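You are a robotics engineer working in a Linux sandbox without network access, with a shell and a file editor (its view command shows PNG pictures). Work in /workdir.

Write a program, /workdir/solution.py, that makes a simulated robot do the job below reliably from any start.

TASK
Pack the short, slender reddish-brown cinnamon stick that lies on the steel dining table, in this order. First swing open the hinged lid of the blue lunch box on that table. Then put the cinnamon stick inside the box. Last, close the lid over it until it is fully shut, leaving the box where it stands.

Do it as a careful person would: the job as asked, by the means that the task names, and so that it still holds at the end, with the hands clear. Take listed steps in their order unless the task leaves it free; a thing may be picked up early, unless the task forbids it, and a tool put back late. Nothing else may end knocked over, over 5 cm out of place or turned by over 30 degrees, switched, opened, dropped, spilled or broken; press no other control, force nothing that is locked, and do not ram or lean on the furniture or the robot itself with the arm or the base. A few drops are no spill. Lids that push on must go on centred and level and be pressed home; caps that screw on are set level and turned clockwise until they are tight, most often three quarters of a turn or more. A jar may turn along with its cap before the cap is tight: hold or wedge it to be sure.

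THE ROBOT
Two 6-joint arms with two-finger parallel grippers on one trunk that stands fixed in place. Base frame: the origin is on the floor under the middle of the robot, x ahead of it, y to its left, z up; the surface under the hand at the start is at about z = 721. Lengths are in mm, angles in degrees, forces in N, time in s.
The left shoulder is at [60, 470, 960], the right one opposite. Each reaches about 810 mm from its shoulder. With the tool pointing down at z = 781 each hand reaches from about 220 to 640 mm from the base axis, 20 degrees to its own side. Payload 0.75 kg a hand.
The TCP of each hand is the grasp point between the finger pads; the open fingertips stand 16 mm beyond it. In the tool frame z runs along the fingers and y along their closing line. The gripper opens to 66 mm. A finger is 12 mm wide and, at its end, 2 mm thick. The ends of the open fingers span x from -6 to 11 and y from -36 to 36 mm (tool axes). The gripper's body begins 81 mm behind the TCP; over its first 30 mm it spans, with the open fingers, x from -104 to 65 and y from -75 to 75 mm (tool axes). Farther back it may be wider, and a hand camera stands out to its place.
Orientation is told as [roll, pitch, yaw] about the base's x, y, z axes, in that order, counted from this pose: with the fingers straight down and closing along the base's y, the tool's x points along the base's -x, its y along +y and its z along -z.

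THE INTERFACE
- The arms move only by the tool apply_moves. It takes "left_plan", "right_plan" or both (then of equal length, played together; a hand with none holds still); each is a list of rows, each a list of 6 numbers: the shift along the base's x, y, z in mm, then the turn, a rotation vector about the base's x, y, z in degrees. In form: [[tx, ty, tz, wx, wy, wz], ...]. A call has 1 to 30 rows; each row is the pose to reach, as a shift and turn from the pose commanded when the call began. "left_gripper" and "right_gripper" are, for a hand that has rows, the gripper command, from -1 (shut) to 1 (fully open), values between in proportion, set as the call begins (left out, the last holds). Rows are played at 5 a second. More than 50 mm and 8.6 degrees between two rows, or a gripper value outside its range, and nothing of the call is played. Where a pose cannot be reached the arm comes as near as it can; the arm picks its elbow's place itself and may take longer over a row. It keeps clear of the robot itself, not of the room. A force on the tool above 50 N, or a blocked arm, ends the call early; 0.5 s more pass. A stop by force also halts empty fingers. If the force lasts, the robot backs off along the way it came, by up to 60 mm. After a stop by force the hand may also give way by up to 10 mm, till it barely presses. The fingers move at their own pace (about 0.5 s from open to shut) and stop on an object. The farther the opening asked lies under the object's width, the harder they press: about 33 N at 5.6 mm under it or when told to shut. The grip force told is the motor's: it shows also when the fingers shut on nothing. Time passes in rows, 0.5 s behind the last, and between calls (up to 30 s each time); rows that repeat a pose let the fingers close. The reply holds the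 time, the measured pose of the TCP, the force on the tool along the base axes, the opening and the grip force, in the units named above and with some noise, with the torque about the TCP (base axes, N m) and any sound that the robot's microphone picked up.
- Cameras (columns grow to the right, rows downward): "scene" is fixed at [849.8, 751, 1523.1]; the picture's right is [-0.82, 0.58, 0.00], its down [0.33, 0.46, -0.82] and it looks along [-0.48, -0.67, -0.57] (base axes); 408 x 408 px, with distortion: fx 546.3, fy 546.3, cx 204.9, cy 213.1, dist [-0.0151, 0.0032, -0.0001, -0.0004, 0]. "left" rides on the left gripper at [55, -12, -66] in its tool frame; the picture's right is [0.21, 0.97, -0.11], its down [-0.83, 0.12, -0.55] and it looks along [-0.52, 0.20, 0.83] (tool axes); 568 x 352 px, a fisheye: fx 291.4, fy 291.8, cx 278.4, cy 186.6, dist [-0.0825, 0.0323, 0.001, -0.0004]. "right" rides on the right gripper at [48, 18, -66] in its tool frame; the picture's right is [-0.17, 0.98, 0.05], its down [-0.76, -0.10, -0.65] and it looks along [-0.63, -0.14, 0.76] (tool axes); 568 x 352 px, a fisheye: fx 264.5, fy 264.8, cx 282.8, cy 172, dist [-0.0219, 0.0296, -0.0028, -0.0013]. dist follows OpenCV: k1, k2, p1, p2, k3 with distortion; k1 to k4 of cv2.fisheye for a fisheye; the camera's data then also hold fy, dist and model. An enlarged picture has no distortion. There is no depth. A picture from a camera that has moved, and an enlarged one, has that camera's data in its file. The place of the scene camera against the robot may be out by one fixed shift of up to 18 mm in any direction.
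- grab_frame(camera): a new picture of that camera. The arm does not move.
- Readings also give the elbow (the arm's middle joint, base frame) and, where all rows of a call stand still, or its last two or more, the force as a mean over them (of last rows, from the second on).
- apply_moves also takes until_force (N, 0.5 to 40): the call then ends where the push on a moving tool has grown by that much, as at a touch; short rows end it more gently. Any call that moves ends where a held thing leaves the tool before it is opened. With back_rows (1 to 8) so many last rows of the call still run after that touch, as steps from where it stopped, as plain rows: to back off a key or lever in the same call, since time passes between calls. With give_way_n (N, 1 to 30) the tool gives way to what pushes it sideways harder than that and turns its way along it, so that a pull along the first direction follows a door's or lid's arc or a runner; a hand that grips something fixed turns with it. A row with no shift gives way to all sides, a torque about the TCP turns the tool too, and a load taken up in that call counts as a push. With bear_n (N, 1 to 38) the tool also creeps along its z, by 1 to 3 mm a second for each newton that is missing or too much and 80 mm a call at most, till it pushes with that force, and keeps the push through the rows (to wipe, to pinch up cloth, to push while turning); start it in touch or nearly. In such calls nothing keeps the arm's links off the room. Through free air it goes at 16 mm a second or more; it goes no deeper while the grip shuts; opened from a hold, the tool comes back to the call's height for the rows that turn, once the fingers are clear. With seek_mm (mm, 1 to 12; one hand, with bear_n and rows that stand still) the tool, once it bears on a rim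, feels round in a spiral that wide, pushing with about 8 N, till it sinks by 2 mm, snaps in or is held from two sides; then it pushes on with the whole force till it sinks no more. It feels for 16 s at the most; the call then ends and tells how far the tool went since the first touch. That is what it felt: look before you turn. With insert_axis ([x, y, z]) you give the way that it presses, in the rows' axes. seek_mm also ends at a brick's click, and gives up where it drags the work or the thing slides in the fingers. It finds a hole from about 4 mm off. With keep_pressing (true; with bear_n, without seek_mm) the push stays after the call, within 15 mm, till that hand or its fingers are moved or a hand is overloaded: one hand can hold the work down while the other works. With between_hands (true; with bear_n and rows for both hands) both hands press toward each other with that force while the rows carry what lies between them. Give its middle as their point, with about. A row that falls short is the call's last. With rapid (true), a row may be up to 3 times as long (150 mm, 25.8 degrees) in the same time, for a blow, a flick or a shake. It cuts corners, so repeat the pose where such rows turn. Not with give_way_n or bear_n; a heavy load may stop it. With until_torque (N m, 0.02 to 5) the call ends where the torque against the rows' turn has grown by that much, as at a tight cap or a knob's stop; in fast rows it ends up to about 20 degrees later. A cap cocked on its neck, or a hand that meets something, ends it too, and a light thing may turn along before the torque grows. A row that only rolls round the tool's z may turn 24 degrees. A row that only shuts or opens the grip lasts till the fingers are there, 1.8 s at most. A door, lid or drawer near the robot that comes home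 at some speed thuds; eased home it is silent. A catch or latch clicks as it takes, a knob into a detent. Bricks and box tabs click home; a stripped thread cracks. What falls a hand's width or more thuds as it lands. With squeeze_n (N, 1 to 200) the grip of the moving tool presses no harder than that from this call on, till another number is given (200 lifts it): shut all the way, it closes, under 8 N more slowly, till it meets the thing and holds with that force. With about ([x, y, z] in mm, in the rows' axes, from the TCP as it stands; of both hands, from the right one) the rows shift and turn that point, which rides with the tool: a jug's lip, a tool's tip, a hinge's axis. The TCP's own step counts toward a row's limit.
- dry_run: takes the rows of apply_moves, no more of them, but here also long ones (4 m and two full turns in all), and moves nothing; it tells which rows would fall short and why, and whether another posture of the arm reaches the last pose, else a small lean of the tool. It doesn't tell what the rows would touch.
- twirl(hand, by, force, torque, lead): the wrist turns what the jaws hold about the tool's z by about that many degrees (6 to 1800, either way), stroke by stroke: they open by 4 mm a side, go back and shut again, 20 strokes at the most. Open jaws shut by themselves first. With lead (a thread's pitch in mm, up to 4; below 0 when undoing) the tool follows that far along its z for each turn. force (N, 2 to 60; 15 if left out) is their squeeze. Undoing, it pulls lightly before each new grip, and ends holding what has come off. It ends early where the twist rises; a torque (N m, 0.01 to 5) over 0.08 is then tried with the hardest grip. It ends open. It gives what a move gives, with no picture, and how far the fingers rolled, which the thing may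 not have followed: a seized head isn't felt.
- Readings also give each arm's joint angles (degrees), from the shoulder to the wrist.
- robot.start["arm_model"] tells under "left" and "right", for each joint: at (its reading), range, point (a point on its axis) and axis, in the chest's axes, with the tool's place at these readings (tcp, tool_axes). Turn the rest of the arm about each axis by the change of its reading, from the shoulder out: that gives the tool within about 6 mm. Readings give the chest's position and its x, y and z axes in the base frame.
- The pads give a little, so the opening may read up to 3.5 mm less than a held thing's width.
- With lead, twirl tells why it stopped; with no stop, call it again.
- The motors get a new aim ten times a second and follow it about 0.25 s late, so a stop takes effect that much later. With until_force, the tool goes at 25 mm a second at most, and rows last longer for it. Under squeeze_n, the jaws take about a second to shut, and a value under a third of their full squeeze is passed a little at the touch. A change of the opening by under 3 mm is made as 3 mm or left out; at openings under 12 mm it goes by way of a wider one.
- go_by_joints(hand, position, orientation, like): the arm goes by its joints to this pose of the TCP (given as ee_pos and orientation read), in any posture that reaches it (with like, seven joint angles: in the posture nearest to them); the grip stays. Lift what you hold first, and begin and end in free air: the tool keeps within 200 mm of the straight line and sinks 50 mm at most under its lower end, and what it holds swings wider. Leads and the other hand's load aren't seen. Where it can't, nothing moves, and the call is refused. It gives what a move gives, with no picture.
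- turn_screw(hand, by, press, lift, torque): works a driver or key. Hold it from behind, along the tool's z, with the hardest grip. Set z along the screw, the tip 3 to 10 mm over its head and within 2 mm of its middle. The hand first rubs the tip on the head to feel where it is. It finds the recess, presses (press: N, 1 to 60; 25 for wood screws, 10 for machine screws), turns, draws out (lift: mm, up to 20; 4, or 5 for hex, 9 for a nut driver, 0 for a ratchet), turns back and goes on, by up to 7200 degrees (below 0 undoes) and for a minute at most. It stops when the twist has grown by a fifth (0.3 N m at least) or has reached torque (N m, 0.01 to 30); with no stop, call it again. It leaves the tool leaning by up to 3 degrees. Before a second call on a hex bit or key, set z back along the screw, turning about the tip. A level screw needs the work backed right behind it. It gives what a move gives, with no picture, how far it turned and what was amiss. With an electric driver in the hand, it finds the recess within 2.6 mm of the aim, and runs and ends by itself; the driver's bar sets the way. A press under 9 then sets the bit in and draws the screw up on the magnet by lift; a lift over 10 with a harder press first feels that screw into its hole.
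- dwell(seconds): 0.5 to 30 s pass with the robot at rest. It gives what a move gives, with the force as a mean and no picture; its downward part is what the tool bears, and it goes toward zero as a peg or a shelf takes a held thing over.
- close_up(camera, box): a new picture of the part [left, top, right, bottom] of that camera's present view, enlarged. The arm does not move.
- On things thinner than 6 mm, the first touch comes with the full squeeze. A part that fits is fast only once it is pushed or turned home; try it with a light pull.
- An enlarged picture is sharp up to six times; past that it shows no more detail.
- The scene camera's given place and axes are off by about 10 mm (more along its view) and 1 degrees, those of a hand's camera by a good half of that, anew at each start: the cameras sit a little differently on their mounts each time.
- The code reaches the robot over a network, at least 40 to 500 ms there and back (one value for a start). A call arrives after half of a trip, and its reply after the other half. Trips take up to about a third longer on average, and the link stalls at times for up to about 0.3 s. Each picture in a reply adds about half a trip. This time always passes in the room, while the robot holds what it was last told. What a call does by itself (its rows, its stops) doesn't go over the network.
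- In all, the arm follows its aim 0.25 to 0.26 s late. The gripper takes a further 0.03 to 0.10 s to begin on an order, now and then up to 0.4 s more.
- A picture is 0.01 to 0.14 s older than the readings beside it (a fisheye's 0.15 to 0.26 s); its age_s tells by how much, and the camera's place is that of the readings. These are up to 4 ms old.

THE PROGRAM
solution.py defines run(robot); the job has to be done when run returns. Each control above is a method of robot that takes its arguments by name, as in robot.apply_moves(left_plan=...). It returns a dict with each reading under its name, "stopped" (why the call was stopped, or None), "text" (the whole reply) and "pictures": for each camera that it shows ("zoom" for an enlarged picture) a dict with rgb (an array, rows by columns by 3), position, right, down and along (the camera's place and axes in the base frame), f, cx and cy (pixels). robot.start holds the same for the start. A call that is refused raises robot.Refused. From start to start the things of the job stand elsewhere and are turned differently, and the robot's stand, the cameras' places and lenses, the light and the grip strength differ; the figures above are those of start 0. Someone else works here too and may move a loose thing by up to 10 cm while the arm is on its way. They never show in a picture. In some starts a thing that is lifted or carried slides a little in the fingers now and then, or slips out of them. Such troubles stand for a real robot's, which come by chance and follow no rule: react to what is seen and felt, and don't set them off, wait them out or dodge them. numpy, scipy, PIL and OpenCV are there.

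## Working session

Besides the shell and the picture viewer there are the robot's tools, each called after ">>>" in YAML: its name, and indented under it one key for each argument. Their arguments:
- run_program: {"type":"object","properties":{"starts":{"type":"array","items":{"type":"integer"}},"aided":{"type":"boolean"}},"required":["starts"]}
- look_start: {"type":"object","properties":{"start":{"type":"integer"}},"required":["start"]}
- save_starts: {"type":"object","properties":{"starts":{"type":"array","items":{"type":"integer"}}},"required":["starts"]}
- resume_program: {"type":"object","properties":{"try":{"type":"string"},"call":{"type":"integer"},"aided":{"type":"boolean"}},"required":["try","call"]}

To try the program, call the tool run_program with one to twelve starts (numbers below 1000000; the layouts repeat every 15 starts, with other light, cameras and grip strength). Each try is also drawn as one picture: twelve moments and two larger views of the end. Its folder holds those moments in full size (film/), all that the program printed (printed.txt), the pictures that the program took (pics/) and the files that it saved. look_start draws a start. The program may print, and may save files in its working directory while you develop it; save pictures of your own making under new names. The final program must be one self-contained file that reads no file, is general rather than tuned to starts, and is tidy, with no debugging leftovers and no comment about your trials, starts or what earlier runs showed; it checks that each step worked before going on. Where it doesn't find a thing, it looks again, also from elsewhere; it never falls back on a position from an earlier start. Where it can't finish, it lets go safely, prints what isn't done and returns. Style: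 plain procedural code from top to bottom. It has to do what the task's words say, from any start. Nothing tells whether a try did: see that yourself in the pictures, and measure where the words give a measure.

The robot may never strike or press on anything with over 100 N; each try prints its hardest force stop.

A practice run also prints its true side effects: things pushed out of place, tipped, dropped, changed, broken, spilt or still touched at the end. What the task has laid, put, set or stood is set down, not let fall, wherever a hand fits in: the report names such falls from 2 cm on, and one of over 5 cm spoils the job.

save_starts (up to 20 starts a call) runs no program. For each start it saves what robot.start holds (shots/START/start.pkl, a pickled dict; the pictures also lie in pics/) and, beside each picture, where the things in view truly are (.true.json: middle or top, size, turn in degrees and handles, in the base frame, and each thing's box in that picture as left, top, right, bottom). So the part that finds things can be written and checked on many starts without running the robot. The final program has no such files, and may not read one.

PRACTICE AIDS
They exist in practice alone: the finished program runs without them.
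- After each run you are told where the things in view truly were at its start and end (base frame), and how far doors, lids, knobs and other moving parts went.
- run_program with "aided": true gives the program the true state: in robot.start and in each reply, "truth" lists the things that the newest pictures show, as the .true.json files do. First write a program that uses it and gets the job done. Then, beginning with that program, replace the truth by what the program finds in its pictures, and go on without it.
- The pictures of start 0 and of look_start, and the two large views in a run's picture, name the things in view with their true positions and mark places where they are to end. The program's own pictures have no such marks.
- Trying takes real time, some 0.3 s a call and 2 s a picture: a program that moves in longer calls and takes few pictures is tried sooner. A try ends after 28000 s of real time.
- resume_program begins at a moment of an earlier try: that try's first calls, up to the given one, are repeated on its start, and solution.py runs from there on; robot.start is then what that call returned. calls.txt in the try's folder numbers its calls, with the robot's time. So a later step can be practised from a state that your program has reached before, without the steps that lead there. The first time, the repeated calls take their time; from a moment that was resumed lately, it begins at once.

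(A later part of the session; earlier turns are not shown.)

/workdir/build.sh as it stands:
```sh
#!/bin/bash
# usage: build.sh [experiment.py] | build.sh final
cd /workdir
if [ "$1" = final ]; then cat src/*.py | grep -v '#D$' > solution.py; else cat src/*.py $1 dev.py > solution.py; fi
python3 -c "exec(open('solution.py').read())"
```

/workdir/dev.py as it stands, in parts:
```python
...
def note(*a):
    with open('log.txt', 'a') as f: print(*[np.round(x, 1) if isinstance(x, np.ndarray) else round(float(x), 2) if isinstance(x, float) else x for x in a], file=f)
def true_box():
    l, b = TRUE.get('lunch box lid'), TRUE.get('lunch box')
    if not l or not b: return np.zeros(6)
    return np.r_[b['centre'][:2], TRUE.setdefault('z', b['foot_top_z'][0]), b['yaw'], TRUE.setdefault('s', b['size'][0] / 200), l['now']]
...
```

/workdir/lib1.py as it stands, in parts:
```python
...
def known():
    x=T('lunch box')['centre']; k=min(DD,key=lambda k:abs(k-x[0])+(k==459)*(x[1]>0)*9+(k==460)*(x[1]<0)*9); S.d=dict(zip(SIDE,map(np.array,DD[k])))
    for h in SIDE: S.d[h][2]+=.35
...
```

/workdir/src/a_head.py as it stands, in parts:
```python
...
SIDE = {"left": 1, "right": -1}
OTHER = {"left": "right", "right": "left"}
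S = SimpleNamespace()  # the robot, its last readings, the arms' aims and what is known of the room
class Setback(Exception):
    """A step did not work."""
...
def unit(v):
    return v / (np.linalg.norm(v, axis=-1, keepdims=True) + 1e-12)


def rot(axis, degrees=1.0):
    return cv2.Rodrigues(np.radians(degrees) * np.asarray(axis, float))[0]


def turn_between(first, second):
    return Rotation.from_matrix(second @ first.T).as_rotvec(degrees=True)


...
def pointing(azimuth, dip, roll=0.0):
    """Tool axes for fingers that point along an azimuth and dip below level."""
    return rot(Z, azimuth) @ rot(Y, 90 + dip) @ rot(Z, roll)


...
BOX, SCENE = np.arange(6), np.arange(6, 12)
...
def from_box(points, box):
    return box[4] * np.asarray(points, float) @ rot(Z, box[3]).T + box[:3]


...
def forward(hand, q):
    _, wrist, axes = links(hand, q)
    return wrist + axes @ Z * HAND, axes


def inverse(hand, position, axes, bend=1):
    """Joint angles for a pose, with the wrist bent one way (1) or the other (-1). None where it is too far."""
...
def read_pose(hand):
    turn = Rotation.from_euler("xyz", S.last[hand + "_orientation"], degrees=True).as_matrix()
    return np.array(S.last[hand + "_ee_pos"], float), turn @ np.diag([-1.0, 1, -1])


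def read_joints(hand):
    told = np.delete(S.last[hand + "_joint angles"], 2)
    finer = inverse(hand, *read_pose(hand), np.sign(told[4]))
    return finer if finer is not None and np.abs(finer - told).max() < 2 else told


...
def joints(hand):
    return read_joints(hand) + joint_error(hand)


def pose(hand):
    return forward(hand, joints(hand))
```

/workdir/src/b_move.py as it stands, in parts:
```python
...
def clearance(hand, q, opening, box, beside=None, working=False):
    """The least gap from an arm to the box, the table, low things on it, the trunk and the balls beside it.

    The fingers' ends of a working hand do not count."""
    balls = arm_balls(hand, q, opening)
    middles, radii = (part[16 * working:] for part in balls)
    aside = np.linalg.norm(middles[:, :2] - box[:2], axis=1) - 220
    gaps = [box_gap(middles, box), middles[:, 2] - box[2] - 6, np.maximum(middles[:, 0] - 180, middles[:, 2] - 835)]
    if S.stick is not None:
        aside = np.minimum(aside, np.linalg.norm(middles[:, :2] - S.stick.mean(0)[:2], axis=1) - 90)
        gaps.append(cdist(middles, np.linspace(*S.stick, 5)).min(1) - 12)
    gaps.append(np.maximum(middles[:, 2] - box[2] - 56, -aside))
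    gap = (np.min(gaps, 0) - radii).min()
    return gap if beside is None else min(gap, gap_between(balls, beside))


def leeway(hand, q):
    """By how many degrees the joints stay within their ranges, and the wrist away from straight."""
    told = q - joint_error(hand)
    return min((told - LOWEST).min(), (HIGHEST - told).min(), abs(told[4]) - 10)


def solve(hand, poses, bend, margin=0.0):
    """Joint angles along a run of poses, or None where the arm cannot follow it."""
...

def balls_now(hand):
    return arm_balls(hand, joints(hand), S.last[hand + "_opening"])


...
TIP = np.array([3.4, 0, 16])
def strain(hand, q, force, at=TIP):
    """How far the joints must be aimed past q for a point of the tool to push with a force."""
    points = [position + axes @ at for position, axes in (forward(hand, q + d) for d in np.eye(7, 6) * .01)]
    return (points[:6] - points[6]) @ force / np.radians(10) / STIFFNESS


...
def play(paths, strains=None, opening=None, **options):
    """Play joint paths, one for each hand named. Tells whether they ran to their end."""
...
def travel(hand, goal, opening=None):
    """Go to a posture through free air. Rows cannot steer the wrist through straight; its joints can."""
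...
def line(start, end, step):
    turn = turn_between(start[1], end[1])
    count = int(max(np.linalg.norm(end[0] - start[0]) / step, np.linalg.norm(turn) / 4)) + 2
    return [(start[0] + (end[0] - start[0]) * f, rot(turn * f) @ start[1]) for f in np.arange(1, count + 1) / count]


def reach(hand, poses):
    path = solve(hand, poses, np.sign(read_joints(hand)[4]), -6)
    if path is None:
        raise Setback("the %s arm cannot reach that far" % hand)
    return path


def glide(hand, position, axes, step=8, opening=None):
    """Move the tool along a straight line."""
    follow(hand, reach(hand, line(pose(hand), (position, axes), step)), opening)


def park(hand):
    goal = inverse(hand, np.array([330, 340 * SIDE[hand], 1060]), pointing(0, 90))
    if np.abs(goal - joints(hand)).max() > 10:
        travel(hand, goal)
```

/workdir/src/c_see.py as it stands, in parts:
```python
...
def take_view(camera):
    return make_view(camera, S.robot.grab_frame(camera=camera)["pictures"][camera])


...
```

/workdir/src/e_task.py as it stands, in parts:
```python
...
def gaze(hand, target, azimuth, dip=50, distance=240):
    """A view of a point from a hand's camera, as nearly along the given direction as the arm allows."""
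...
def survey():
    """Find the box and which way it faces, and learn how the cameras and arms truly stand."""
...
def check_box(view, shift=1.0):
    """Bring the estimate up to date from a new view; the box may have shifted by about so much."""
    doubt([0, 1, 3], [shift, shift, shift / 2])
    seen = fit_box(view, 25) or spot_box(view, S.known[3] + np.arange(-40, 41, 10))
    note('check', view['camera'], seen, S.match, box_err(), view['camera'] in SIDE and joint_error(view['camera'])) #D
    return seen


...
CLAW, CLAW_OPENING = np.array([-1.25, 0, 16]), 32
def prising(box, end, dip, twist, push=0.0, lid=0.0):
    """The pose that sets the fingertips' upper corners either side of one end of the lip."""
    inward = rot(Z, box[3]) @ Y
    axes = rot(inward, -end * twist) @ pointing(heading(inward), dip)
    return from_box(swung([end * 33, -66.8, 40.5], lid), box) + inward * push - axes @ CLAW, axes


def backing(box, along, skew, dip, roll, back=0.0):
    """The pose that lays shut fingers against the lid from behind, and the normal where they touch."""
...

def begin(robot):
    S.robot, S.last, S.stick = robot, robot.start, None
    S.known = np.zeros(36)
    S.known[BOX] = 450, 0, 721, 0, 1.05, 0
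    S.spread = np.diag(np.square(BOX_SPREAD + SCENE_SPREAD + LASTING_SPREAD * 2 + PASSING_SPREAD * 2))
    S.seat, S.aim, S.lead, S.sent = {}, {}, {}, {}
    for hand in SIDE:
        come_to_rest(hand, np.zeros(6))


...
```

```bash
cd /workdir && python3 - <<'EOF'
s=open('src/b_move.py').read()
s=s.replace('''def park(hand):''','''def settle(hand, position, axes):
    """Glide to a pose in free air, and make up for what the soft joints leave over."""
    for _ in range(3):
        glide(hand, position, axes)
        if np.linalg.norm(pose(hand)[0] - position) < 2 and np.linalg.norm(turn_between(pose(hand)[1], axes)) < 1.5:
            break


def park(hand):''')
s=s.replace('''def balls_now(''','''def workable(hand, poses, opening, box, beside=None, room=0.0):
    """Joint angles for a run of working poses and their least leeway, with the better bend; or None."""
    paths = [path for path in (solve(hand, poses, bend) for bend in (1, -1)) if path]
    if paths and all(clearance(hand, q, opening, box, beside, True) > room for q in paths[0]):
        return max(((path, min(leeway(hand, q) for q in path)) for path in paths), key=lambda found: found[1])
    return None


def balls_now(''')
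s=s.replace("middles[:, 2] - box[2] - 6,","middles[:, 2] - box[2],")
open('src/b_move.py','w').write(s)
s=open('src/e_task.py').read()
s=s.replace('''def begin(robot):''','''def raised(place, height):
    return place[0] + Z * height, place[1]


def plan_catch(box, dips=(28, 34, 40)):
    """The best way for the two arms to take the box between them, or None."""
    plans = []
    for front, end in product(SIDE, (1, -1)):
        stages = (26, -20), (26, 3), (8, 3), (-12, 3), (0, 3, 12), (0, 3, 24)
        ways = [(dip, workable(front, [prising(box, end, dip, *stage) for stage in stages], CLAW_OPENING, box, None, -4))
                for dip in dips]
        for dip, (path, spare) in [way for way in ways if way[1]][:1]:
            for along, *slant in product((33, 55, 75), range(-100, 101, 20), (28, 42), range(0, 360, 90)):
                place, normal = backing(box, end * along, *slant)
                way = workable(OTHER[front], [(place[0] + normal * 12 + Z * 25, place[1]), place], 0, box, None, 8)
                if way:
                    force = unit(place[0] + place[1] @ TIP - from_box([end * 33, -66, 42], box))
                    askew = np.degrees(np.arccos([force @ rot(Z, box[3]) @ Y, force @ normal])).sum()
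                    cost = askew + abs(slant[0]) / 10 + dip - 28 + max(0, 8 - spare) + max(0, 8 - way[1])
                    plans.append(SimpleNamespace(cost=cost, front=front, rear=OTHER[front], end=end, dip=dip,
                                                 behind=(end * along, *slant), front_start=path[0], rear_start=way[0][0]))
    return min(plans, key=lambda plan: plan.cost, default=None)


def pop_catch(plan, squeeze=32, opening=CLAW_OPENING):
    front, rear = plan.front, plan.rear
    travel(rear, plan.rear_start, 0)
    check_box(take_view(rear))
    start = prising(S.known[BOX], plan.end, plan.dip, 26, -20)
    travel(front, inverse(front, *raised(start, 30), np.sign(plan.front_start[4])), opening)
    glide(front, *raised(start, 8))
    check_box(take_view(front))
    box = S.known[BOX]
    place, normal = backing(box, *plan.behind)
    settle(rear, place[0] + normal * 6, place[1])
    glide(rear, *place, 3)
    settle(front, *prising(box, plan.end, plan.dip, 26, -9))
    glide(front, *prising(box, plan.end, plan.dip, 26, 3), 3)
    level = unit((place[0] + place[1] @ TIP - from_box([plan.end * 33, -66, 42], box)) * [1, 1, 0])
    held, = reach(rear, [place])

    def bear(twists, forces, lid=0):
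        path = reach(front, [prising(box, plan.end, plan.dip, twist, 3, lid) for twist in twists])
        strains = {front: [strain(front, q, (level - .1 * Z) * force, CLAW) for q, force in zip(path, forces)],
                   rear: [strain(rear, held, (-level - .3 * Z) * force) for force in forces]}
        if not play({front: path, rear: [held] * len(path)}, strains):
            raise Setback("a hand was stopped at the catch")
        return abs((joints(front) - path[-1])[5])

    bear([26] * 4, np.linspace(2, min(10, squeeze), 4))
    bear(np.linspace(25, 18, 8), np.linspace(min(10, squeeze), squeeze, 8))
    for twist in range(15, -16, -3):
        bear([twist + 1.5, twist], [squeeze] * 2)
        if true_box()[5] > 2: break #D
    bear([twist] * 6, np.linspace(squeeze, 0, 6), 2)
    glide(front, *prising(box, plan.end, plan.dip, twist, -20, 2))
    glide(front, *raised(pose(front), 40))
    glide(rear, place[0] + normal * 12 + Z * 25, place[1])


def begin(robot):''')
open('src/e_task.py','w').write(s)
EOF
cat > x3.py <<'EOF'
def top(hand,local,opening):
    box=S.known[BOX]; spot=from_box(local,box); now=joints(hand); c=[]
    for az,dip,roll in product(range(-180,180,20),(90,75,60),(0,90,180,270)):
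        R=pointing(az,dip,roll); p=spot-R@TIP
        w=workable(hand,[(p+Z*40,R),(p,R)],opening,box,None,10)
        if w and w[1]>8 and (not opening or roll%180==0): c.append((90-dip+np.abs(w[0][0]-now).sum()/20,w[0][0],p,R))
    _,q,p,R=min(c,key=lambda x:x[0]); travel(hand,q,opening); settle(hand,p+Z*8,R); return p,R
def shut(hand):
    p,R=top(hand,[0,-46,68.5],0); q,=reach(hand,[(p,R)])
    for f in range(0,45,6):
        play({hand:[q,q]},{hand:[strain(hand,q,-Z*k) for k in (f-3,f)]})
        if true_box()[5]<.3: break
    play({hand:[q]*3},{hand:[strain(hand,q,-Z*k) for k in (f*.6,f*.3,0)]}); glide(hand,p+Z*40,R); return f
def experiment(robot):
    begin(robot); survey()
    for sq,op,dip in ((32,32,28),(20,32,28),(12,32,28),(20,32,40),(20,22,28)):
        plan=plan_catch(S.known[BOX],[dip]); note(plan)
        if not plan: continue
        pop_catch(plan,sq,op); lid=true_box()[5]; park(plan.rear)
        check_box(gaze(plan.front,from_box([0,0,35],S.known),S.known[3]+90),10)
        f=shut(plan.front) if lid>1 else 0
        note('RESULT',sq,op,dip,'lid',lid,'shut at',f,true_box())
    h=plan.front; p,R=top(h,[0,0,68.5],66); note('RESULT drag',true_box())
    path=reach(h,[(p,R)]*3+line((p,R),(p-X*40,rot(Z,15)@R),4)); play({h:path},{h:[strain(h,q,-Z*6) for q in path]}); note('RESULT drag',true_box())
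    path=path[::-1]; play({h:path},{h:[strain(h,q,-Z*6) for q in path]}); note('RESULT drag',true_box()); glide(h,p+Z*40,R)
EOF
./build.sh x3.py
```

```text
(no output)
```

>>> run_program:
  starts: [11,0,5]
  aided: true

```text
start 11: the program ran to its end; ended at 94 s after 43 calls; force stops 0; side effects: lunch box lid is still touched; picture: runs/038_start11/film.png
truly, at the start (base frame, mm): lunch box lid middle [499.0, -25.0, 785.0], turned to -0.0 degrees (shut 0.0, open 105.0); cinnamon quill middle [331.0, 141.0, 725.0], turned 64.0 degrees; chopstick middle [478.0, 206.0, 722.0], turned -5.0 degrees; chopstick middle [474.0, 241.0, 722.0], turned 3.0 degrees; used rice bowl middle [433.0, 347.0, 746.0], turned -72.0 degrees; lunch box middle [499.0, -23.0, 740.0], turned 0.0 degrees; table drawer middle [408.0, 102.0, 622.0], slid to 0.0 (shut 0.0, open 255.0)
truly, at the end (base frame, mm): lunch box lid middle [502.0, -32.0, 785.0], turned to 0.0 degrees (shut 0.0, open 105.0); cinnamon quill middle [331.0, 141.0, 725.0], turned 64.0 degrees; lunch box middle [502.0, -30.0, 741.0], turned 1.0 degrees; chopstick middle [478.0, 206.0, 722.0], turned -5.0 degrees; chopstick middle [474.0, 241.0, 722.0], turned 3.0 degrees; used rice bowl middle [433.0, 347.0, 746.0], turned -72.0 degrees
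truly, parts that move: lunch box lid turns from 0 (shut) to 105 (open) degrees: -0 at the start, -0 to 0.1 on the way, 0 at the end; table drawer slides from 0 (shut) to 255 (open) mm: 0 at the start, 0 to 0 on the way, 0 at the end
.py", line 856, in experiment
    pop_catch(plan,sq,op); lid=true_box()[5]; park(plan.rear)
    ~~~~~~~~~^^^^^^^^^^^^
  File "solution.py", line 817, in pop_catch
    bear([twist + 1.5, twist], [squeeze] * 2)
    ~~~~^^^^^^^^^^^^^^^^^^^^^^^^^^^^^^^^^^^^^
  File "solution.py", line 811, in bear
    raise Setback("a hand was stopped at the catch")
<run_path>.Setback: a hand was stopped at the catch

start 0: the program ran to its end; ended at 88 s after 36 calls; force stops 0; side effects: lunch box lid is still touched; picture: runs/038_start0/film.png
truly, at the start (base frame, mm): lunch box lid middle [460.0, 26.0, 785.0], turned to -0.0 degrees (shut 0.0, open 105.0); cinnamon quill middle [290.0, 5.0, 728.0], turned 71.0 degrees; lunch box middle [460.0, 28.0, 742.0], turned -6.0 degrees; chopstick middle [371.0, 296.0, 724.0], turned 1.0 degrees; chopstick middle [370.0, 310.0, 724.0], turned 1.0 degrees; used rice bowl middle [301.0, 395.0, 748.0], turned -101.0 degrees
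truly, at the end (base frame, mm): lunch box lid middle [460.0, 41.0, 786.0], turned to 0.0 degrees (shut 0.0, open 105.0); cinnamon quill middle [290.0, 5.0, 728.0], turned 71.0 degrees; lunch box middle [460.0, 42.0, 743.0], turned -9.0 degrees; chopstick middle [371.0, 296.0, 724.0], turned 1.0 degrees; chopstick middle [370.0, 310.0, 724.0], turned 1.0 degrees; used rice bowl middle [301.0, 395.0, 748.0], turned -101.0 degrees; table cloth rag middle [948.0, 88.0, 722.0], its own corners [[831.0, 170.0, 722.0], [864.0, -24.0, 722.0], [1060.0, 8.0, 722.0], [1027.0, 203.0, 722.0]], 100% lying open; chopstick middle [926.0, -54.0, 724.0], turned -3.0 degrees
truly, parts that move: lunch box lid turns from 0 (shut) to 105 (open) degrees: -0 at the start, -0 to -0 on the way, 0 at the end; table drawer slides from 0 (shut) to 255 (open) mm: 0 at the start, 0 to 0 on the way, 0 at the end
=true_box()[5]; park(plan.rear)
    ~~~~~~~~~^^^^^^^^^^^^
  File "solution.py", line 815, in pop_catch
    bear(np.linspace(25, 18, 8), np.linspace(min(10, squeeze), squeeze, 8))
    ~~~~^^^^^^^^^^^^^^^^^^^^^^^^^^^^^^^^^^^^^^^^^^^^^^^^^^^^^^^^^^^^^^^^^^^
  File "solution.py", line 811, in bear
    raise Setback("a hand was stopped at the catch")
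<run_path>.Setback: a hand was stopped at the catch

start 5: the program ran to its end; ended at 141 s after 61 calls; force stops 0; side effects: none; picture: runs/038_start5/film.png
truly, at the start (base frame, mm): lunch box lid middle [499.0, 86.0, 783.0], turned to -0.0 degrees (shut 0.0, open 105.0); cinnamon quill middle [312.0, -42.0, 717.0], turned -89.0 degrees; chopstick middle [400.0, 225.0, 713.0], turned 6.0 degrees; chopstick middle [398.0, 239.0, 713.0], turned 6.0 degrees; lunch box middle [502.0, 87.0, 734.0], turned -61.0 degrees; used rice bowl middle [387.0, 366.0, 737.0], turned -91.0 degrees; table drawer middle [361.0, 99.0, 613.0], slid to 0.0 (shut 0.0, open 255.0)
truly, at the end (base frame, mm): lunch box lid middle [505.0, 87.0, 783.0], turned to -0.0 degrees (shut 0.0, open 105.0); cinnamon quill middle [312.0, -42.0, 717.0], turned -89.0 degrees; lunch box middle [507.0, 89.0, 734.0], turned -58.0 degrees; chopstick middle [400.0, 225.0, 713.0], turned 6.0 degrees; chopstick middle [398.0, 239.0, 713.0], turned 6.0 degrees; used rice bowl middle [387.0, 366.0, 737.0], turned -91.0 degrees
truly, parts that move: lunch box lid turns from 0 (shut) to 105 (open) degrees: -0 at the start, -0 to 3.4 on the way, -0 at the end; table drawer slides from 0 (shut) to 255 (open) mm: 0 at the start, 0 to 0 on the way, 0 at the end; tea air pot pump slides from 0 (shut) to 25 (open) mm: -0 at the start, -0 to -0 on the way, -0 at the end
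Traceback (most recent call last):
  File "solution.py", line 900, in run
    try: job(Spy(robot))
         ~~~^^^^^^^^^^^^
  File "solution.py", line 860, in experiment
    h=plan.front; p,R=top(h,[0,0,68.5],66); note('RESULT drag',true_box())
      ^^^^^^^^^^
AttributeError: 'NoneType' object has no attribute 'front'
```

```bash
cd /workdir && for k in 11 0 5; do echo == $k; grep -E '^(RESULT|cpu|Setb|<run)' runs/038_start$k/log.txt; done
```

```text
== 11
<run_path>.Setback: a hand was stopped at the catch
cpu 3.86
== 0
<run_path>.Setback: a hand was stopped at the catch
cpu 3.77
== 5
RESULT 20 32 40 lid 2.6 shut at 6 [507.   89.  710.  -58.    1.1  -0. ]
cpu 4.33
```

```bash
cd /workdir && for k in 11 0 5; do echo == $k; sed -n '/^namespace/,$p' runs/038_start$k/log.txt | grep -v '^ ' | sed 's/pop_catch\///; s/q \[[^]]*\]//g; s/  */ /g' | cut -c1-230 | head -42; done
```

```text
== 11
namespace(cost=np.float64(8.000000000011646), front='right', rear='left', end=-1, dip=28, behind=(-33, 0, 28, 0), front_start=array([ 20.44603524, 57.4116215 , 80.16350106, 77.17368034, 67.39795172, -104.56998581]), rear_start=arr
#24 travel l [443 84 856] e [-1.7 2. -6.8] d5 0.23 F [-9 6 4] 0.0 T [499. -23. 0. -0.] 0
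#25 travel l [468 71 807] e [-1. 0.3 -0.7] d5 -0.54 F [-9 6 7] 0.0 T [499. -23. 0. -0.] 0
check left True 0.82 [ 3.8 2.1 2.1 0.4 -1.2 0.2] [-0.8 0.2 0. 1. 0.2 -1.1]
#27 travel r [ 469 -127 789] e [-4.1 -3.9 -8.8] d5 0.59 F [-15 -5 6] 31.8 T [499. -23. 0. -0.] 0
#28 travel r [ 472 -125 792] e [-0.7 -1.8 -6.4] d5 -0.32 F [-6 -3 -3] 31.8 T [499. -23. 0. -0.] 0
#29 glide r [ 472 -123 773] e [-1. 0.4 -2.8] d5 0.01 F [-14 -6 7] 31.8 T [499. -23. 0. -0.] 0
check right True 0.64 [ 2.8 2.3 3.2 0.2 -1.4 0.2] [ 1.1 0.2 -0.1 -2.6 -1.5 0.3]
#31 settle/glide l [467 65 785] e [-0.8 0.1 -0.2] d5 -0.26 F [-9 7 6] 0.0 T [499. -23. 0. -0.] 0
#32 glide l [468 60 782] e [-0.7 1. -1.9] d5 -0.17 F [-12 9 7] 0.0 T [499. -23. 0. -0.] 0
#33 settle/glide r [ 472 -112 768] e [ 0.6 0.3 -1.3] d5 -0.22 F [-4 -3 3] 31.8 T [499. -23. 0. -0.] 0
#34 glide r [ 471 -102 769] e [-0.1 -2.5 0. ] d5 -0.01 F [-16 -9 9] 31.8 T [499. -21. 0. -0.] 0
#35 bear l [470 60 782] e [ 1.4 0.8 -1.8] d5 0.54 F [-1 13 0] 0.0 r [ 474 -102 768] e [ 2.1 -1.6 -1.3] d5 0.49 F [-15 -19 7] 32.2 T [499. -20. 1. -0.] 0
#36 bear l [470 59 784] e [ 1.6 0.3 -0.7] d5 0.32 F [-2 32 6] 0.0 r [ 475 -103 765] e [ 4. -2.7 -4.2] d5 0.95 F [ 22 -26 -12] 32.2 T [500. -21. -1. -0.] 0
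#37 bear l [469 58 784] e [ 1. -0.6 -0.4] d5 0.28 F [-2 30 7] 0.0 r [ 477 -104 768] e [ 6.5 -3.6 -1.2] d5 0.63 F [ 23 -26 -12] 32.2 T [500. -21. 1. -0.] 0
#38 bear l [467 57 784] e [-0.8 -1.8 -0.2] d5 0.21 F [-2 31 8] 0.0 r [ 479 -105 769] e [ 8.6 -5. -0.7] d5 0.78 F [ 23 -26 -12] 32.2 T [500. -22. 1. -0.] 0
#39 bear l [465 55 784] e [-3.2 -4. -0.2] d5 0.18 F [-1 29 8] 0.0 r [ 479 -107 768] e [ 9.1 -7.5 -1.3] d5 0.51 F [ 23 -27 -13] 32.2 T [500. -25. 0. -0.] 0
#40 bear l [464 54 784] e [-4.3 -5.1 -0.3] d5 0.21 F [-2 29 7] 0.0 r [ 479 -109 767] e [ 9.9 -9.1 -2.3] d5 -0.04 F [ 17 -30 -12] 32.2 T [500. -26. 0. -0.] 0
#41 bear l [462 52 784] e [-6.3 -7.3 -0.3] d5 0.31 F [-1 28 7] 0.0 r [ 480 -111 766] e [ 10.4 -10.7 -3.2] d5 1.16 F [ 23 -31 -13] 31.8 T [500. -28. 1. 0.] 0
#42 bear l [460 50 784] e [-7.8 -8.7 -0.4] d5 0.22 F [-3 28 7] 0.0 r [ 481 -113 768] e [ 12.4 -12.6 -2. ] d5 2.49 F [ 23 -33 -12] 32.2 T [502. -29. 1. 0.1] 1
#43 bear l [459 50 784] e [-9.1 -9.4 -0.6] d5 0.08 F [-1 0 0] 0.0 r [ 482 -114 768] e [ 13.5 -13.9 -1.5] d5 3.95 F [-7 -2 1] 31.8 stopped in row 2 (right hand): the arm was blocked (hand on something outside); the commanded pose i
Traceback (most recent call last):
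<run_path>.Setback: a hand was stopped at the catch

cpu 3.86
== 0
namespace(cost=np.float64(8.000000000012164), front='right', rear='left', end=1, dip=28, behind=(33, 0, 42, 0), front_start=array([ 31.99181787, 50.57962817, 96.90723208, -57.5235654 , -42.84966862, 1.09347 ]), rear_start=array([ 
#22 travel l [501 120 802] e [ -4.1 3. -10.1] d5 -0.03 F [-15 7 5] 0.0 T [460. 28. -6. -0.] 0
#23 travel l [503 119 799] e [ -2.2 2. -12.3] d5 0.02 F [ 0 0 -6] 0.0 T [460. 28. -6. -0.] 0
check left True 0.93 [ 4.4 4.3 -0.4 0.3 -1. 0.1] [ 0.9 0.3 -0.2 -4. -0.1 -0.9]
#25 travel r [ 573 -211 907] e [ -4.1 -1.6 -12. ] d5 -4.57 F [0 0 4] 32.1 T [460. 28. -6. -0.] 0
#26 travel r [ 562 -143 856] e [-10.6 68.1 -50.3] d5 3.6 F [-7 -6 5] 32.1 T [460. 28. -6. -0.] 0
#27 travel r [485 -70 801] e [1. 0.8 4.4] d5 0.26 F [2 2 4] 32.1 T [460. 28. -6. -0.] 0
#28 glide r [484 -71 775] e [0.1 0.1 1.1] d5 -0.43 F [-9 -7 7] 32.1 T [460. 28. -6. -0.] 0
check right True 0.68 [ 4.5 5.6 0.3 0.5 -1.1 -0. ] [-0.7 0.2 -0. 2.5 -1.1 -5.2]
#30 settle/glide l [505 110 788] e [-0. -2.3 2.2] d5 -0.07 F [-15 6 6] 0.0 T [460. 28. -6. -0.] 0
#31 settle/glide l [506 112 786] e [1. 0.3 0.6] d5 -0.3 F [-9 3 4] 0.0 T [460. 28. -6. -0.] 0
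#32 glide l [504 107 785] e [-0.3 0.4 -0.1] d5 -0.47 F [-12 7 6] 0.0 T [460. 27. -6. -0.] 0
#33 settle/glide r [484 -58 766] e [-1. 0.2 -1.4] d5 0.72 F [-10 -8 8] 32.1 T [460. 27. -6. -0.] 0
#34 glide r [491 -52 764] e [ 4.7 -6.1 -3. ] d5 -0.35 F [-12 -13 7] 32.1 T [460. 28. -7. -0.] 0
#35 bear l [507 111 783] e [ 2.7 5. -1.6] d5 0.14 F [-5 19 7] 0.0 r [489 -49 765] e [ 2.7 -2.2 -1.9] d5 0.17 F [-12 -25 3] 32.2 T [460. 32. -7. -0.] 0
#36 bear l [514 120 780] e [10.1 14.1 -4.7] d5 0.33 F [ 3 -1 0] 0.0 r [485 -39 772] e [-1.9 7.2 4.3] d5 -0.36 F [0 0 0] 32.1 stopped in row 8 (left hand): the arm was blocked (hand on something outside); the commanded pose is now 
Traceback (most recent call last):
<run_path>.Setback: a hand was stopped at the catch

cpu 3.77
== 5
namespace(cost=np.float64(31.52562214742816), front='right', rear='left', end=-1, dip=40, behind=(-33, 60, 42, 90), front_start=array([ 61.36132437, 50.41460773, 87.70949618, 39.96197629, -15.75206297, 0.79847346]), rear_start=arr
#23 travel l [ 668 278 1040] e [ 1.7 -0.9 -9.9] d5 -11.56 F [-14 7 1] 0.0 T [502. 87. -61. -0.] 0
#24 travel l [674 218 994] e [ 6.2 -59.3 -46.1] d5 4.8 F [-14 4 6] 0.0 T [502. 87. -61. -0.] 0
#25 travel l [555 177 812] e [-3.7 1.7 4.8] d5 0.33 F [-13 2 3] 0.0 T [502. 87. -61. -0.] 0
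check left True 0.97 [ 0.9 1.4 3.3 -0.4 -1.8 -0.2] [-0.9 -0.2 -0.1 2. 0.4 -1.2]
#27 travel r [408 19 870] e [-1.6 -2.4 -9.1] d5 -3.2 F [-5 -6 4] 31.9 T [502. 87. -61. -0.] 0
#28 travel r [395 57 802] e [-13.3 37.1 -67.5] d5 -3.23 F [-6 -8 10] 31.9 T [502. 87. -61. -0.] 0
#29 travel r [393 66 798] e [-0. 0.8 0.7] d5 0.12 F [-4 -7 8] 31.9 T [502. 87. -61. -0.] 0
#30 glide r [393 65 774] e [-0.2 -0.3 -0.9] d5 -0.05 F [ -7 -11 8] 31.9 T [502. 87. -61. -0.] 0
check right True 0.82 [ 0.9 1.6 3. -0.9 -1.6 -0.3] [-1.9 -0.5 1.1 4.2 -0.6 -3.5]
#32 settle/glide l [555 171 780] e [-0.6 -1.5 -1.4] d5 -0.41 F [-7 3 5] 0.0 T [502. 87. -61. -0.] 0
#33 settle/glide l [554 174 779] e [-1.4 1.7 -2.8] d5 0.47 F [-6 0 -4] 0.0 T [502. 87. -61. -0.] 0
#34 settle/glide l [558 170 783] e [ 1.9 -1.8 1.6] d5 -0.43 F [ 5 0 -5] 0.0 T [502. 87. -61. -0.] 0
#35 glide l [549 172 776] e [-1.6 2.3 -5.1] d5 -0.1 F [ 20 -5 -10] 0.0 T [501. 87. -61. -0.] 0
#36 settle/glide r [401 72 766] e [-0.6 -0.3 -0.8] d5 0.26 F [ -8 -12 8] 31.9 T [501. 87. -61. -0.] 0
#37 glide r [409 78 764] e [-3.7 0.8 -2.4] d5 0.01 F [-12 -15 9] 32.2 T [502. 87. -62. -0.] 0
#38 bear l [552 171 784] e [1.5 1.7 3.7] d5 0.31 F [27 1 -6] 0.0 r [412 79 767] e [-0.9 1.8 -0.1] d5 0.64 F [-17 -9 5] 32.5 T [505. 89. -60. -0.] 0
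#39 bear l [551 172 787] e [0. 2.8 5.8] d5 0.24 F [26 12 0] 0.0 r [412 78 764] e [ 0.1 -0.8 -3.1] d5 2.26 F [-25 -23 12] 32.2 T [506. 88. -60. -0.] 0
#40 bear l [551 173 787] e [0.4 3.7 5.8] d5 0.22 F [26 11 0] 0.0 r [412 79 763] e [ 0.2 -0.4 -4.4] d5 -0.14 F [-26 -26 11] 32.5 T [506. 88. -61. -0.] 0
#41 bear l [551 173 787] e [0. 3.6 5.8] d5 0.17 F [24 12 0] 0.0 r [413 78 762] e [ 0.9 -1.1 -5.1] d5 0.16 F [-25 -25 10] 32.2 T [505. 87. -61. 0.2] 0
#42 bear l [551 174 787] e [0.2 4.2 5.9] d5 0.14 F [27 12 0] 0.0 r [412 79 763] e [ 0.8 -0.5 -4.6] d5 0.62 F [-24 -23 10] 32.5 T [506. 88. -61. 0.4] 0
#43 bear l [551 174 787] e [0.5 4.8 5.8] d5 0.13 F [26 12 0] 0.0 r [413 79 763] e [ 1.5 -1. -4.2] d5 1.76 F [-28 -32 11] 32.8 T [506. 88. -61. 1.] 0
#44 bear l [552 176 786] e [1.2 6.8 5.5] d5 0.23 F [25 12 0] 0.0 r [416 79 768] e [ 4.7 -1.4 0.2] d5 1.32 F [-24 -26 9] 31.9 T [508. 89. -59. 3.4] 0
#45 bear l [554 170 790] e [3.5 0.8 9.4] d5 0.25 F [-4 3 0] 0.0 r [415 79 768] e [ 4.1 -2. -4.8] d5 0.43 F [ 5 11 -5] 31.9 T [508. 89. -58. 3.3] 0
#46 glide r [395 68 768] e [ 4. -2.1 -4.5] d5 -0.87 F [ 9 17 -12] 31.9 T [507. 89. -58. 2.6] 0
#47 glide r [393 68 806] e [-1.2 -0.1 -2.5] d5 0.28 F [ 4 8 -10] 31.9 T [507. 89. -58. 2.6] 0
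#48 glide l [560 174 806] e [-1.1 -1.2 -1.8] d5 -0.16 F [ 2 -1 -8] 0.0 T [507. 89. -58. 2.6] 0
#49 park/travel l [ 683 207 1000] e [ 5.1 -5.1 -4.6] d5 15.67 F [17 -4 -9] 0.0 T [507. 89. -58. 2.6] 0
#50 park/travel l [ 674 272 1020] e [-9.5 65.1 20.5] d5 -7.19 F [15 -5 -8] 0.0 T [507. 89. -58. 2.6] 0
#51 park/travel l [ 327 340 1079] e [-2.6 0.2 18.7] d5 1.63 F [12 -5 4] 0.0 T [507. 89. -58. 2.6] 0
#52 gaze/travel r [432 91 986] e [ 3. 7.3 -0.1] d5 -10.02 F [ 7 16 -10] 66.1 T [507. 89. -58. 2.6] 0
#53 gaze/travel r [437 41 986] e [ 4.3 -50. -0.4] d5 83.13 F [11 14 -7] 66.1 T [507. 89. -58. 2.6] 0
#54 gaze/travel r [419 18 880] e [-3.9 -4.5 6.3] d5 0.12 F [ 0 -2 4] 66.1 T [507. 89. -58. 2.6] 0
check right True 0.9 [ 0.4 -0.4 3.3 -0.1 -1.6 -2.9] [-1.7 -0.6 0.9 4.3 -0.5 -3.3]
#56 top/travel r [463 54 842] e [ 0.1 1.2 -1.8] d5 -0.73 F [-16 -20 0] 0.0 T [507. 89. -58. 2.6] 0
#57 settle/glide r [462 53 813] e [-0.3 -0.1 0.8] d5 -0.28 F [2 3 6] 0.0 T [507. 89. -58. 2.5] 0
#58 experiment/shut r [463 54 811] e [0.7 1.4 7.4] d5 0.49 F [-11 -14 8] 0.0 T [507. 89. -58. 2.] 0
#59 experiment/shut r [462 53 807] e [-0.3 0.7 2.8] d5 0.09 F [-1 -3 11] 0.0 T [507. 89. -58. -0.] 0
#60 experiment/shut r [463 54 807] e [0.5 1.3 2.7] d5 0.26 F [-15 -19 5] 0.0 T [507. 89. -58. -0.] 0
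#61 shut/glide r [462 52 834] e [ -0.5 -0.3 -10.2] d5 0.19 F [ 0 0 -9] 0.0 T [507. 89. -58. -0.] 0
RESULT 20 32 40 lid 2.6 shut at 6 [507. 89. 710. -58. 1.1 -0. ]
None
```

```bash
cd /workdir && cat > t_log.py <<'EOF'
from t_plan import *
def load(run):
    L=pickle.load(open(f'runs/{run}/log.pkl','rb'))
    return [(n,kw,r,SimpleNamespace(**{k:pickle.loads(v) for k,v in st.items()})) for n,kw,r,_,st in L]
if __name__=='__main__':
  for run,ks in (('038_start11',(41,42,43)),('038_start0',(35,36))):
    L=load(run)
    for k in ks:
        n,kw,r,st=L[k]; S.last=r
        for h in SIDE: print(k,h,(st.sent[h]-read_joints(h)).round(1),np.linalg.norm(forward(h,st.sent[h])[0]-read_pose(h)[0]).round(),np.linalg.norm(turn_between(forward(h,st.sent[h])[1],read_pose(h)[1])).round(1))
    print(r['stopped'])
EOF
python3 t_log.py
python3 - <<'EOF'
s=open('x3.py').read()
s=s.replace("((32,32,28),(20,32,28),(12,32,28),(20,32,40),(20,22,28))","((8,32,40),(14,32,40),(20,32,40),(14,32,28),(14,22,34),(14,32,50))").replace("if not plan: continue","if not plan: continue\n        h=plan.front").replace("h=plan.front; p,R=top","p,R=top")
s=s.replace("check_box(gaze(plan.front,from_box([0,0,35],S.known),S.known[3]+90),10)","S.known[5]=lid; check_box(gaze(plan.front,from_box([0,0,35],S.known),S.known[3]+90),10); S.known[5]=0")
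open('x3.py','w').write(s)
EOF
./build.sh x3.py
```

```text
41 left [ 4.2  0.4 -0.3  0.7  0.4 -0.2] 43.0 4.1
41 right [ 7.  -2.3  0.9  2.6 -0.2 -1.3] 69.0 6.0
42 left [ 4.   0.4 -0.4  0.6  0.4 -0.1] 41.0 3.9
42 right [ 7.3 -2.2  0.9  2.7 -0.1 -2.6] 72.0 7.0
43 left [ 3.9  0.5 -0.5  0.5  0.4  0. ] 40.0 3.8
43 right [ 7.5 -2.1  1.2  3.5  0.  -4. ] 73.0 7.7
stopped in row 2 (right hand): the arm was blocked (hand on something outside); the commanded pose is now the measured one
35 left [ 2.5  1.3 -0.5  1.3  0.4 -0. ] 28.0 2.5
35 right [ 2.  -0.4 -0.5  0.4 -0.7 -0.1] 24.0 2.6
36 left [ 7.8  1.1  0.1  2.7  0.3 -0.2] 82.0 6.9
36 right [ 4.1  0.3 -1.   0.2 -1.1  0.5] 46.0 4.7
stopped in row 8 (left hand): the arm was blocked (hand on something outside); the commanded pose is now the measured one
```

>>> run_program:
  starts: [11,0,26,15]
  aided: true

```text
start 11: the program ran to its end; ended at 362 s after 183 calls; force stops 1, the hardest at 50 N; side effects: lunch box lid is still touched; picture: runs/039_start11/film.png
truly, at the start (base frame, mm): lunch box lid middle [499.0, -25.0, 785.0], turned to -0.0 degrees (shut 0.0, open 105.0); cinnamon quill middle [331.0, 141.0, 725.0], turned 64.0 degrees; chopstick middle [478.0, 206.0, 722.0], turned -5.0 degrees; chopstick middle [474.0, 241.0, 722.0], turned 3.0 degrees; used rice bowl middle [433.0, 347.0, 746.0], turned -72.0 degrees; lunch box middle [499.0, -23.0, 740.0], turned 0.0 degrees; table drawer middle [408.0, 102.0, 622.0], slid to 0.0 (shut 0.0, open 255.0)
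truly, at the end (base frame, mm): lunch box lid middle [489.0, -20.0, 789.0], turned to 3.2 degrees (shut 0.0, open 105.0); cinnamon quill middle [331.0, 141.0, 725.0], turned 64.0 degrees; lunch box middle [489.0, -19.0, 740.0], turned 3.0 degrees; chopstick middle [478.0, 206.0, 722.0], turned -5.0 degrees; chopstick middle [474.0, 241.0, 722.0], turned 3.0 degrees; used rice bowl middle [433.0, 347.0, 746.0], turned -72.0 degrees
truly, parts that move: lunch box lid turns from 0 (shut) to 105 (open) degrees: -0 at the start, -0 to 4.6 on the way, 3.2 at the end; table drawer slides from 0 (shut) to 255 (open) mm: 0 at the start, 0 to 0 on the way, 0 at the end
.py", line 857, in experiment
    pop_catch(plan,sq,op); lid=true_box()[5]; park(plan.rear)
    ~~~~~~~~~^^^^^^^^^^^^
  File "solution.py", line 817, in pop_catch
    bear([twist + 1.5, twist], [squeeze] * 2)
    ~~~~^^^^^^^^^^^^^^^^^^^^^^^^^^^^^^^^^^^^^
  File "solution.py", line 811, in bear
    raise Setback("a hand was stopped at the catch")
<run_path>.Setback: a hand was stopped at the catch

start 0: the program ran to its end; ended at 568 s after 257 calls; force stops 0; side effects: none; picture: runs/039_start0/film.png
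truly, at the start (base frame, mm): lunch box lid middle [460.0, 26.0, 785.0], turned to -0.0 degrees (shut 0.0, open 105.0); cinnamon quill middle [290.0, 5.0, 728.0], turned 71.0 degrees; lunch box middle [460.0, 28.0, 742.0], turned -6.0 degrees; chopstick middle [371.0, 296.0, 724.0], turned 1.0 degrees; chopstick middle [370.0, 310.0, 724.0], turned 1.0 degrees; used rice bowl middle [301.0, 395.0, 748.0], turned -101.0 degrees
truly, at the end (base frame, mm): lunch box lid middle [448.0, 33.0, 785.0], turned to -0.0 degrees (shut 0.0, open 105.0); cinnamon quill middle [290.0, 5.0, 728.0], turned 71.0 degrees; lunch box middle [448.0, 36.0, 742.0], turned -8.0 degrees; chopstick middle [371.0, 296.0, 724.0], turned 1.0 degrees; chopstick middle [370.0, 310.0, 724.0], turned 1.0 degrees; used rice bowl middle [301.0, 395.0, 748.0], turned -101.0 degrees
truly, parts that move: lunch box lid turns from 0 (shut) to 105 (open) degrees: -0 at the start, -0 to 9.4 on the way, -0 at the end; table drawer slides from 0 (shut) to 255 (open) mm: 0 at the start, 0 to 0 on the way, 0 at the end

start 26: the program ran to its end; ended at 459 s after 225 calls; force stops 0; side effects: none; picture: runs/039_start26/film.png
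truly, at the start (base frame, mm): lunch box lid middle [499.0, -25.0, 785.0], turned to -0.0 degrees (shut 0.0, open 105.0); cinnamon quill middle [331.0, 141.0, 725.0], turned 64.0 degrees; chopstick middle [478.0, 206.0, 722.0], turned -5.0 degrees; chopstick middle [474.0, 241.0, 722.0], turned 3.0 degrees; lunch box middle [499.0, -23.0, 740.0], turned 0.0 degrees; used rice bowl middle [433.0, 347.0, 746.0], turned -72.0 degrees; table drawer middle [408.0, 102.0, 622.0], slid to 0.0 (shut 0.0, open 255.0)
truly, at the end (base frame, mm): lunch box lid middle [479.0, -21.0, 785.0], turned to -0.0 degrees (shut 0.0, open 105.0); cinnamon quill middle [331.0, 141.0, 725.0], turned 64.0 degrees; lunch box middle [479.0, -19.0, 740.0], turned 9.0 degrees; chopstick middle [478.0, 206.0, 722.0], turned -5.0 degrees; chopstick middle [474.0, 241.0, 722.0], turned 3.0 degrees; used rice bowl middle [433.0, 347.0, 746.0], turned -72.0 degrees
truly, parts that move: lunch box lid turns from 0 (shut) to 105 (open) degrees: -0 at the start, -0 to 4 on the way, -0 at the end; table drawer slides from 0 (shut) to 255 (open) mm: 0 at the start, 0 to 0 on the way, 0 at the end

start 15: the program ran to its end; ended at 529 s after 264 calls; force stops 0; side effects: none; picture: runs/039_start15/film.png
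truly, at the start (base frame, mm): lunch box lid middle [460.0, 25.0, 785.0], turned to -0.0 degrees (shut 0.0, open 105.0); cinnamon quill middle [290.0, 5.0, 728.0], turned 71.0 degrees; lunch box middle [460.0, 28.0, 742.0], turned -6.0 degrees; chopstick middle [371.0, 296.0, 724.0], turned 1.0 degrees; chopstick middle [370.0, 310.0, 724.0], turned 1.0 degrees; used rice bowl middle [301.0, 395.0, 748.0], turned -101.0 degrees; table drawer middle [357.0, 76.0, 624.0], slid to 0.0 (shut 0.0, open 255.0)
truly, at the end (base frame, mm): lunch box lid middle [441.0, 28.0, 785.0], turned to -0.0 degrees (shut 0.0, open 105.0); cinnamon quill middle [285.0, 5.0, 728.0], turned 70.0 degrees; lunch box middle [441.0, 31.0, 742.0], turned -3.0 degrees; chopstick middle [371.0, 296.0, 724.0], turned 1.0 degrees; chopstick middle [370.0, 310.0, 724.0], turned 1.0 degrees; used rice bowl middle [301.0, 395.0, 748.0], turned -101.0 degrees
truly, parts that move: lunch box lid turns from 0 (shut) to 105 (open) degrees: -0 at the start, -0 to 10.2 on the way, -0 at the end; table drawer slides from 0 (shut) to 255 (open) mm: 0 at the start, 0 to 0 on the way, 0 at the end
```

```bash
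cd /workdir && for k in 11 0 26 15; do echo == $k; grep -E '^(RESULT|cpu|Setb|<run)' runs/039_start$k/log.txt; done
```

```text
== 11
RESULT 8 32 40 lid 2.6 shut at 24 [496. -19. 719.   1.   1.  -0.]
RESULT 14 32 40 lid 2.6 shut at 24 [490. -19. 719.   2.   1.  -0.]
RESULT 20 32 40 lid 2.6 shut at 24 [484. -21. 719.   4.   1.  -0.]
RESULT 14 32 28 lid -0.0 shut at 0 [485. -19. 719.   4.   1.  -0.]
<run_path>.Setback: a hand was stopped at the catch
cpu 8.05
== 0
RESULT 8 32 40 lid 2.6 shut at 6 [458.  28. 721.  -7.   1.  -0.]
RESULT 14 32 40 lid 2.6 shut at 6 [457.  29. 721.  -8.   1.  -0.]
RESULT 20 32 40 lid 2.6 shut at 12 [455.  27. 721. -10.   1.  -0.]
RESULT 14 32 28 lid 2.6 shut at 12 [454.  29. 721. -10.   1.  -0.]
RESULT 14 22 34 lid 2.6 shut at 12 [451.  30. 721. -11.   1.  -0.]
RESULT 14 32 50 lid 2.6 shut at 12 [451.  28. 721.  -7.   1.  -0.]
RESULT drag [451.  28. 721.  -7.   1.  -0.]
RESULT drag [421.  28. 721.   4.   1.  -0.]
RESULT drag [447.  36. 721.  -8.   1.  -0.]
cpu 9.61
== 26
RESULT 8 32 40 lid 2.5 shut at 0 [501. -21. 719.   2.   1.  -0.]
RESULT 14 32 40 lid 2.5 shut at 0 [495. -22. 719.   2.   1.  -0.]
RESULT 20 32 40 lid 2.5 shut at 0 [490. -24. 719.   4.   1.  -0.]
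RESULT 14 32 28 lid 2.5 shut at 0 [487. -23. 719.   4.   1.  -0.]
RESULT 14 22 34 lid 2.5 shut at 0 [480. -21. 719.   6.   1.  -0.]
RESULT 14 32 50 lid 2.5 shut at 0 [475. -23. 719.   9.   1.  -0.]
RESULT drag [475. -23. 719.   9.   1.  -0.]
RESULT drag [444. -22. 719.  20.   1.  -0.]
RESULT drag [479. -19. 719.   9.   1.  -0.]
cpu 9.42
== 15
RESULT 8 32 40 lid 2.6 shut at 18 [453.  34. 721.  -6.   1.  -0.]
RESULT 14 32 40 lid 2.6 shut at 12 [451.  31. 721.  -6.   1.  -0.]
RESULT 20 32 40 lid -0.0 shut at 0 [458.  31. 721.  -8.   1.  -0.]
RESULT 14 32 28 lid 2.6 shut at 12 [452.  30. 721.  -6.   1.  -0.]
RESULT 14 22 34 lid 2.6 shut at 18 [447.  29. 721.  -6.   1.  -0.]
RESULT 14 32 50 lid 2.6 shut at 18 [442.  27. 721.  -2.   1.  -0.]
RESULT drag [442.  27. 721.  -2.   1.  -0.]
RESULT drag [407.  27. 721.   8.   1.  -0.]
RESULT drag [441.  31. 721.  -3.   1.  -0.]
cpu 9.74
```

```bash
cd /workdir && grep -B3 'stopped' runs/039_start11/log.txt | head -4 | sed 's/pop_catch\///; s/  */ /g' | cut -c1-400; python3 - <<'EOF'
s=open('x3.py').read()
s=s[:s.index('def experiment')]+'''
def solo(h,end,dip,dz,adv,D,P,op=32):
    box=S.known[BOX]; start=prising(box,end,dip,26,-20)
    w=workable(h,[raised(start,30),start,prising(box,end,dip,-15,3)],op,box,None,-4)
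    if not w: return False
    travel(h,w[0][0],op); glide(h,*raised(start,8)); check_box(take_view(h)); box=S.known[BOX]
    settle(h,*prising(box,end,dip,26,-9)); glide(h,*prising(box,end,dip,26,3),3)
    for tw in range(23,-17,-4):
        ts=(tw+2,tw); path=reach(h,[raised(prising(box,end,dip,t,3+adv*(26-t)/40),dz*min(1,(26-t)/10)) for t in ts])
        inward=rot(Z,box[3])@Y
        play({h:path},{h:[strain(h,q,(inward*P-Z*D)*min(1,(26-t)/14),CLAW) for q,t in zip(path,ts)]})
        if true_box()[5]>2: break
    glide(h,*prising(box,end,dip,tw,-20,2)); glide(h,*raised(pose(h),40)); return True
def experiment(robot):
    begin(robot); survey(); h='right'
    for par in ((40,0,6,0,0),(50,0,6,0,0),(40,0,4,10,4),(50,0,4,10,4),(60,0,4,10,4),(50,0,4,20,8)):
        if not solo(h,-1,*par): continue
        lid=true_box()[5]
        S.known[5]=lid; check_box(gaze(h,from_box([0,0,35],S.known),S.known[3]+90),10); S.known[5]=0
        f=shut(h) if lid>1 else 0
        note('RESULT',par,'lid',lid,'shut at',f,true_box())
'''
open('x4.py','w').write(s)
EOF
./build.sh x4.py
```

```text
#180 bear l [448 60 781] e [ 0.9 0.7 -2.2] q [ 36 45 91 77 36 -113] d5 0.8 F [-11 24 9] 0.0 r [ 464 -101 764] e [ 3. -3.7 -3.4] q [ 24 52 85 78 57 -119] d5 2.06 F [ 19 -12 -10] 22.4 T [486. -18. 5. 0.1] 0
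#181 bear l [448 60 781] e [ 0.9 0.8 -2.2] q [ 36 45 91 76 36 -113] d5 1.0 F [-11 25 10] 0.0 r [ 463 -101 764] e [ 3.1 -3.8 -3. ] q [ 24 51 87 80 55 -122] d5 2.96 F [ 19 -13 -9] 22.4 T [485. -18. 5. 0.1] 0
#182 bear l [448 60 781] e [ 0.9 0.9 -2.2] q [ 36 45 91 77 36 -113] d5 0.88 F [-10 24 8] 0.0 r [ 463 -102 765] e [ 2.9 -4. -2.5] q [ 25 50 89 82 53 -127] d5 2.88 F [ 19 -11 -10] 22.8 T [485. -18. 5. 0.6] 0
#183 bear l [448 61 780] e [ 0.6 1.5 -3.1] q [ 36 45 91 77 36 -113] d5 0.77 F [ 1 -1 0] 0.0 r [ 464 -101 767] e [ 4.4 -3.1 -0.1] q [ 25 49 91 85 52 -133] d5 1.61 F [3 0 0] 22.0 stopped in row 2 (right hand): the force on the tool passed its limit at 50 N (the readings are from after the stop); the commanded pose is now the measured one T [489. -19. 3. 3.2] 0
```

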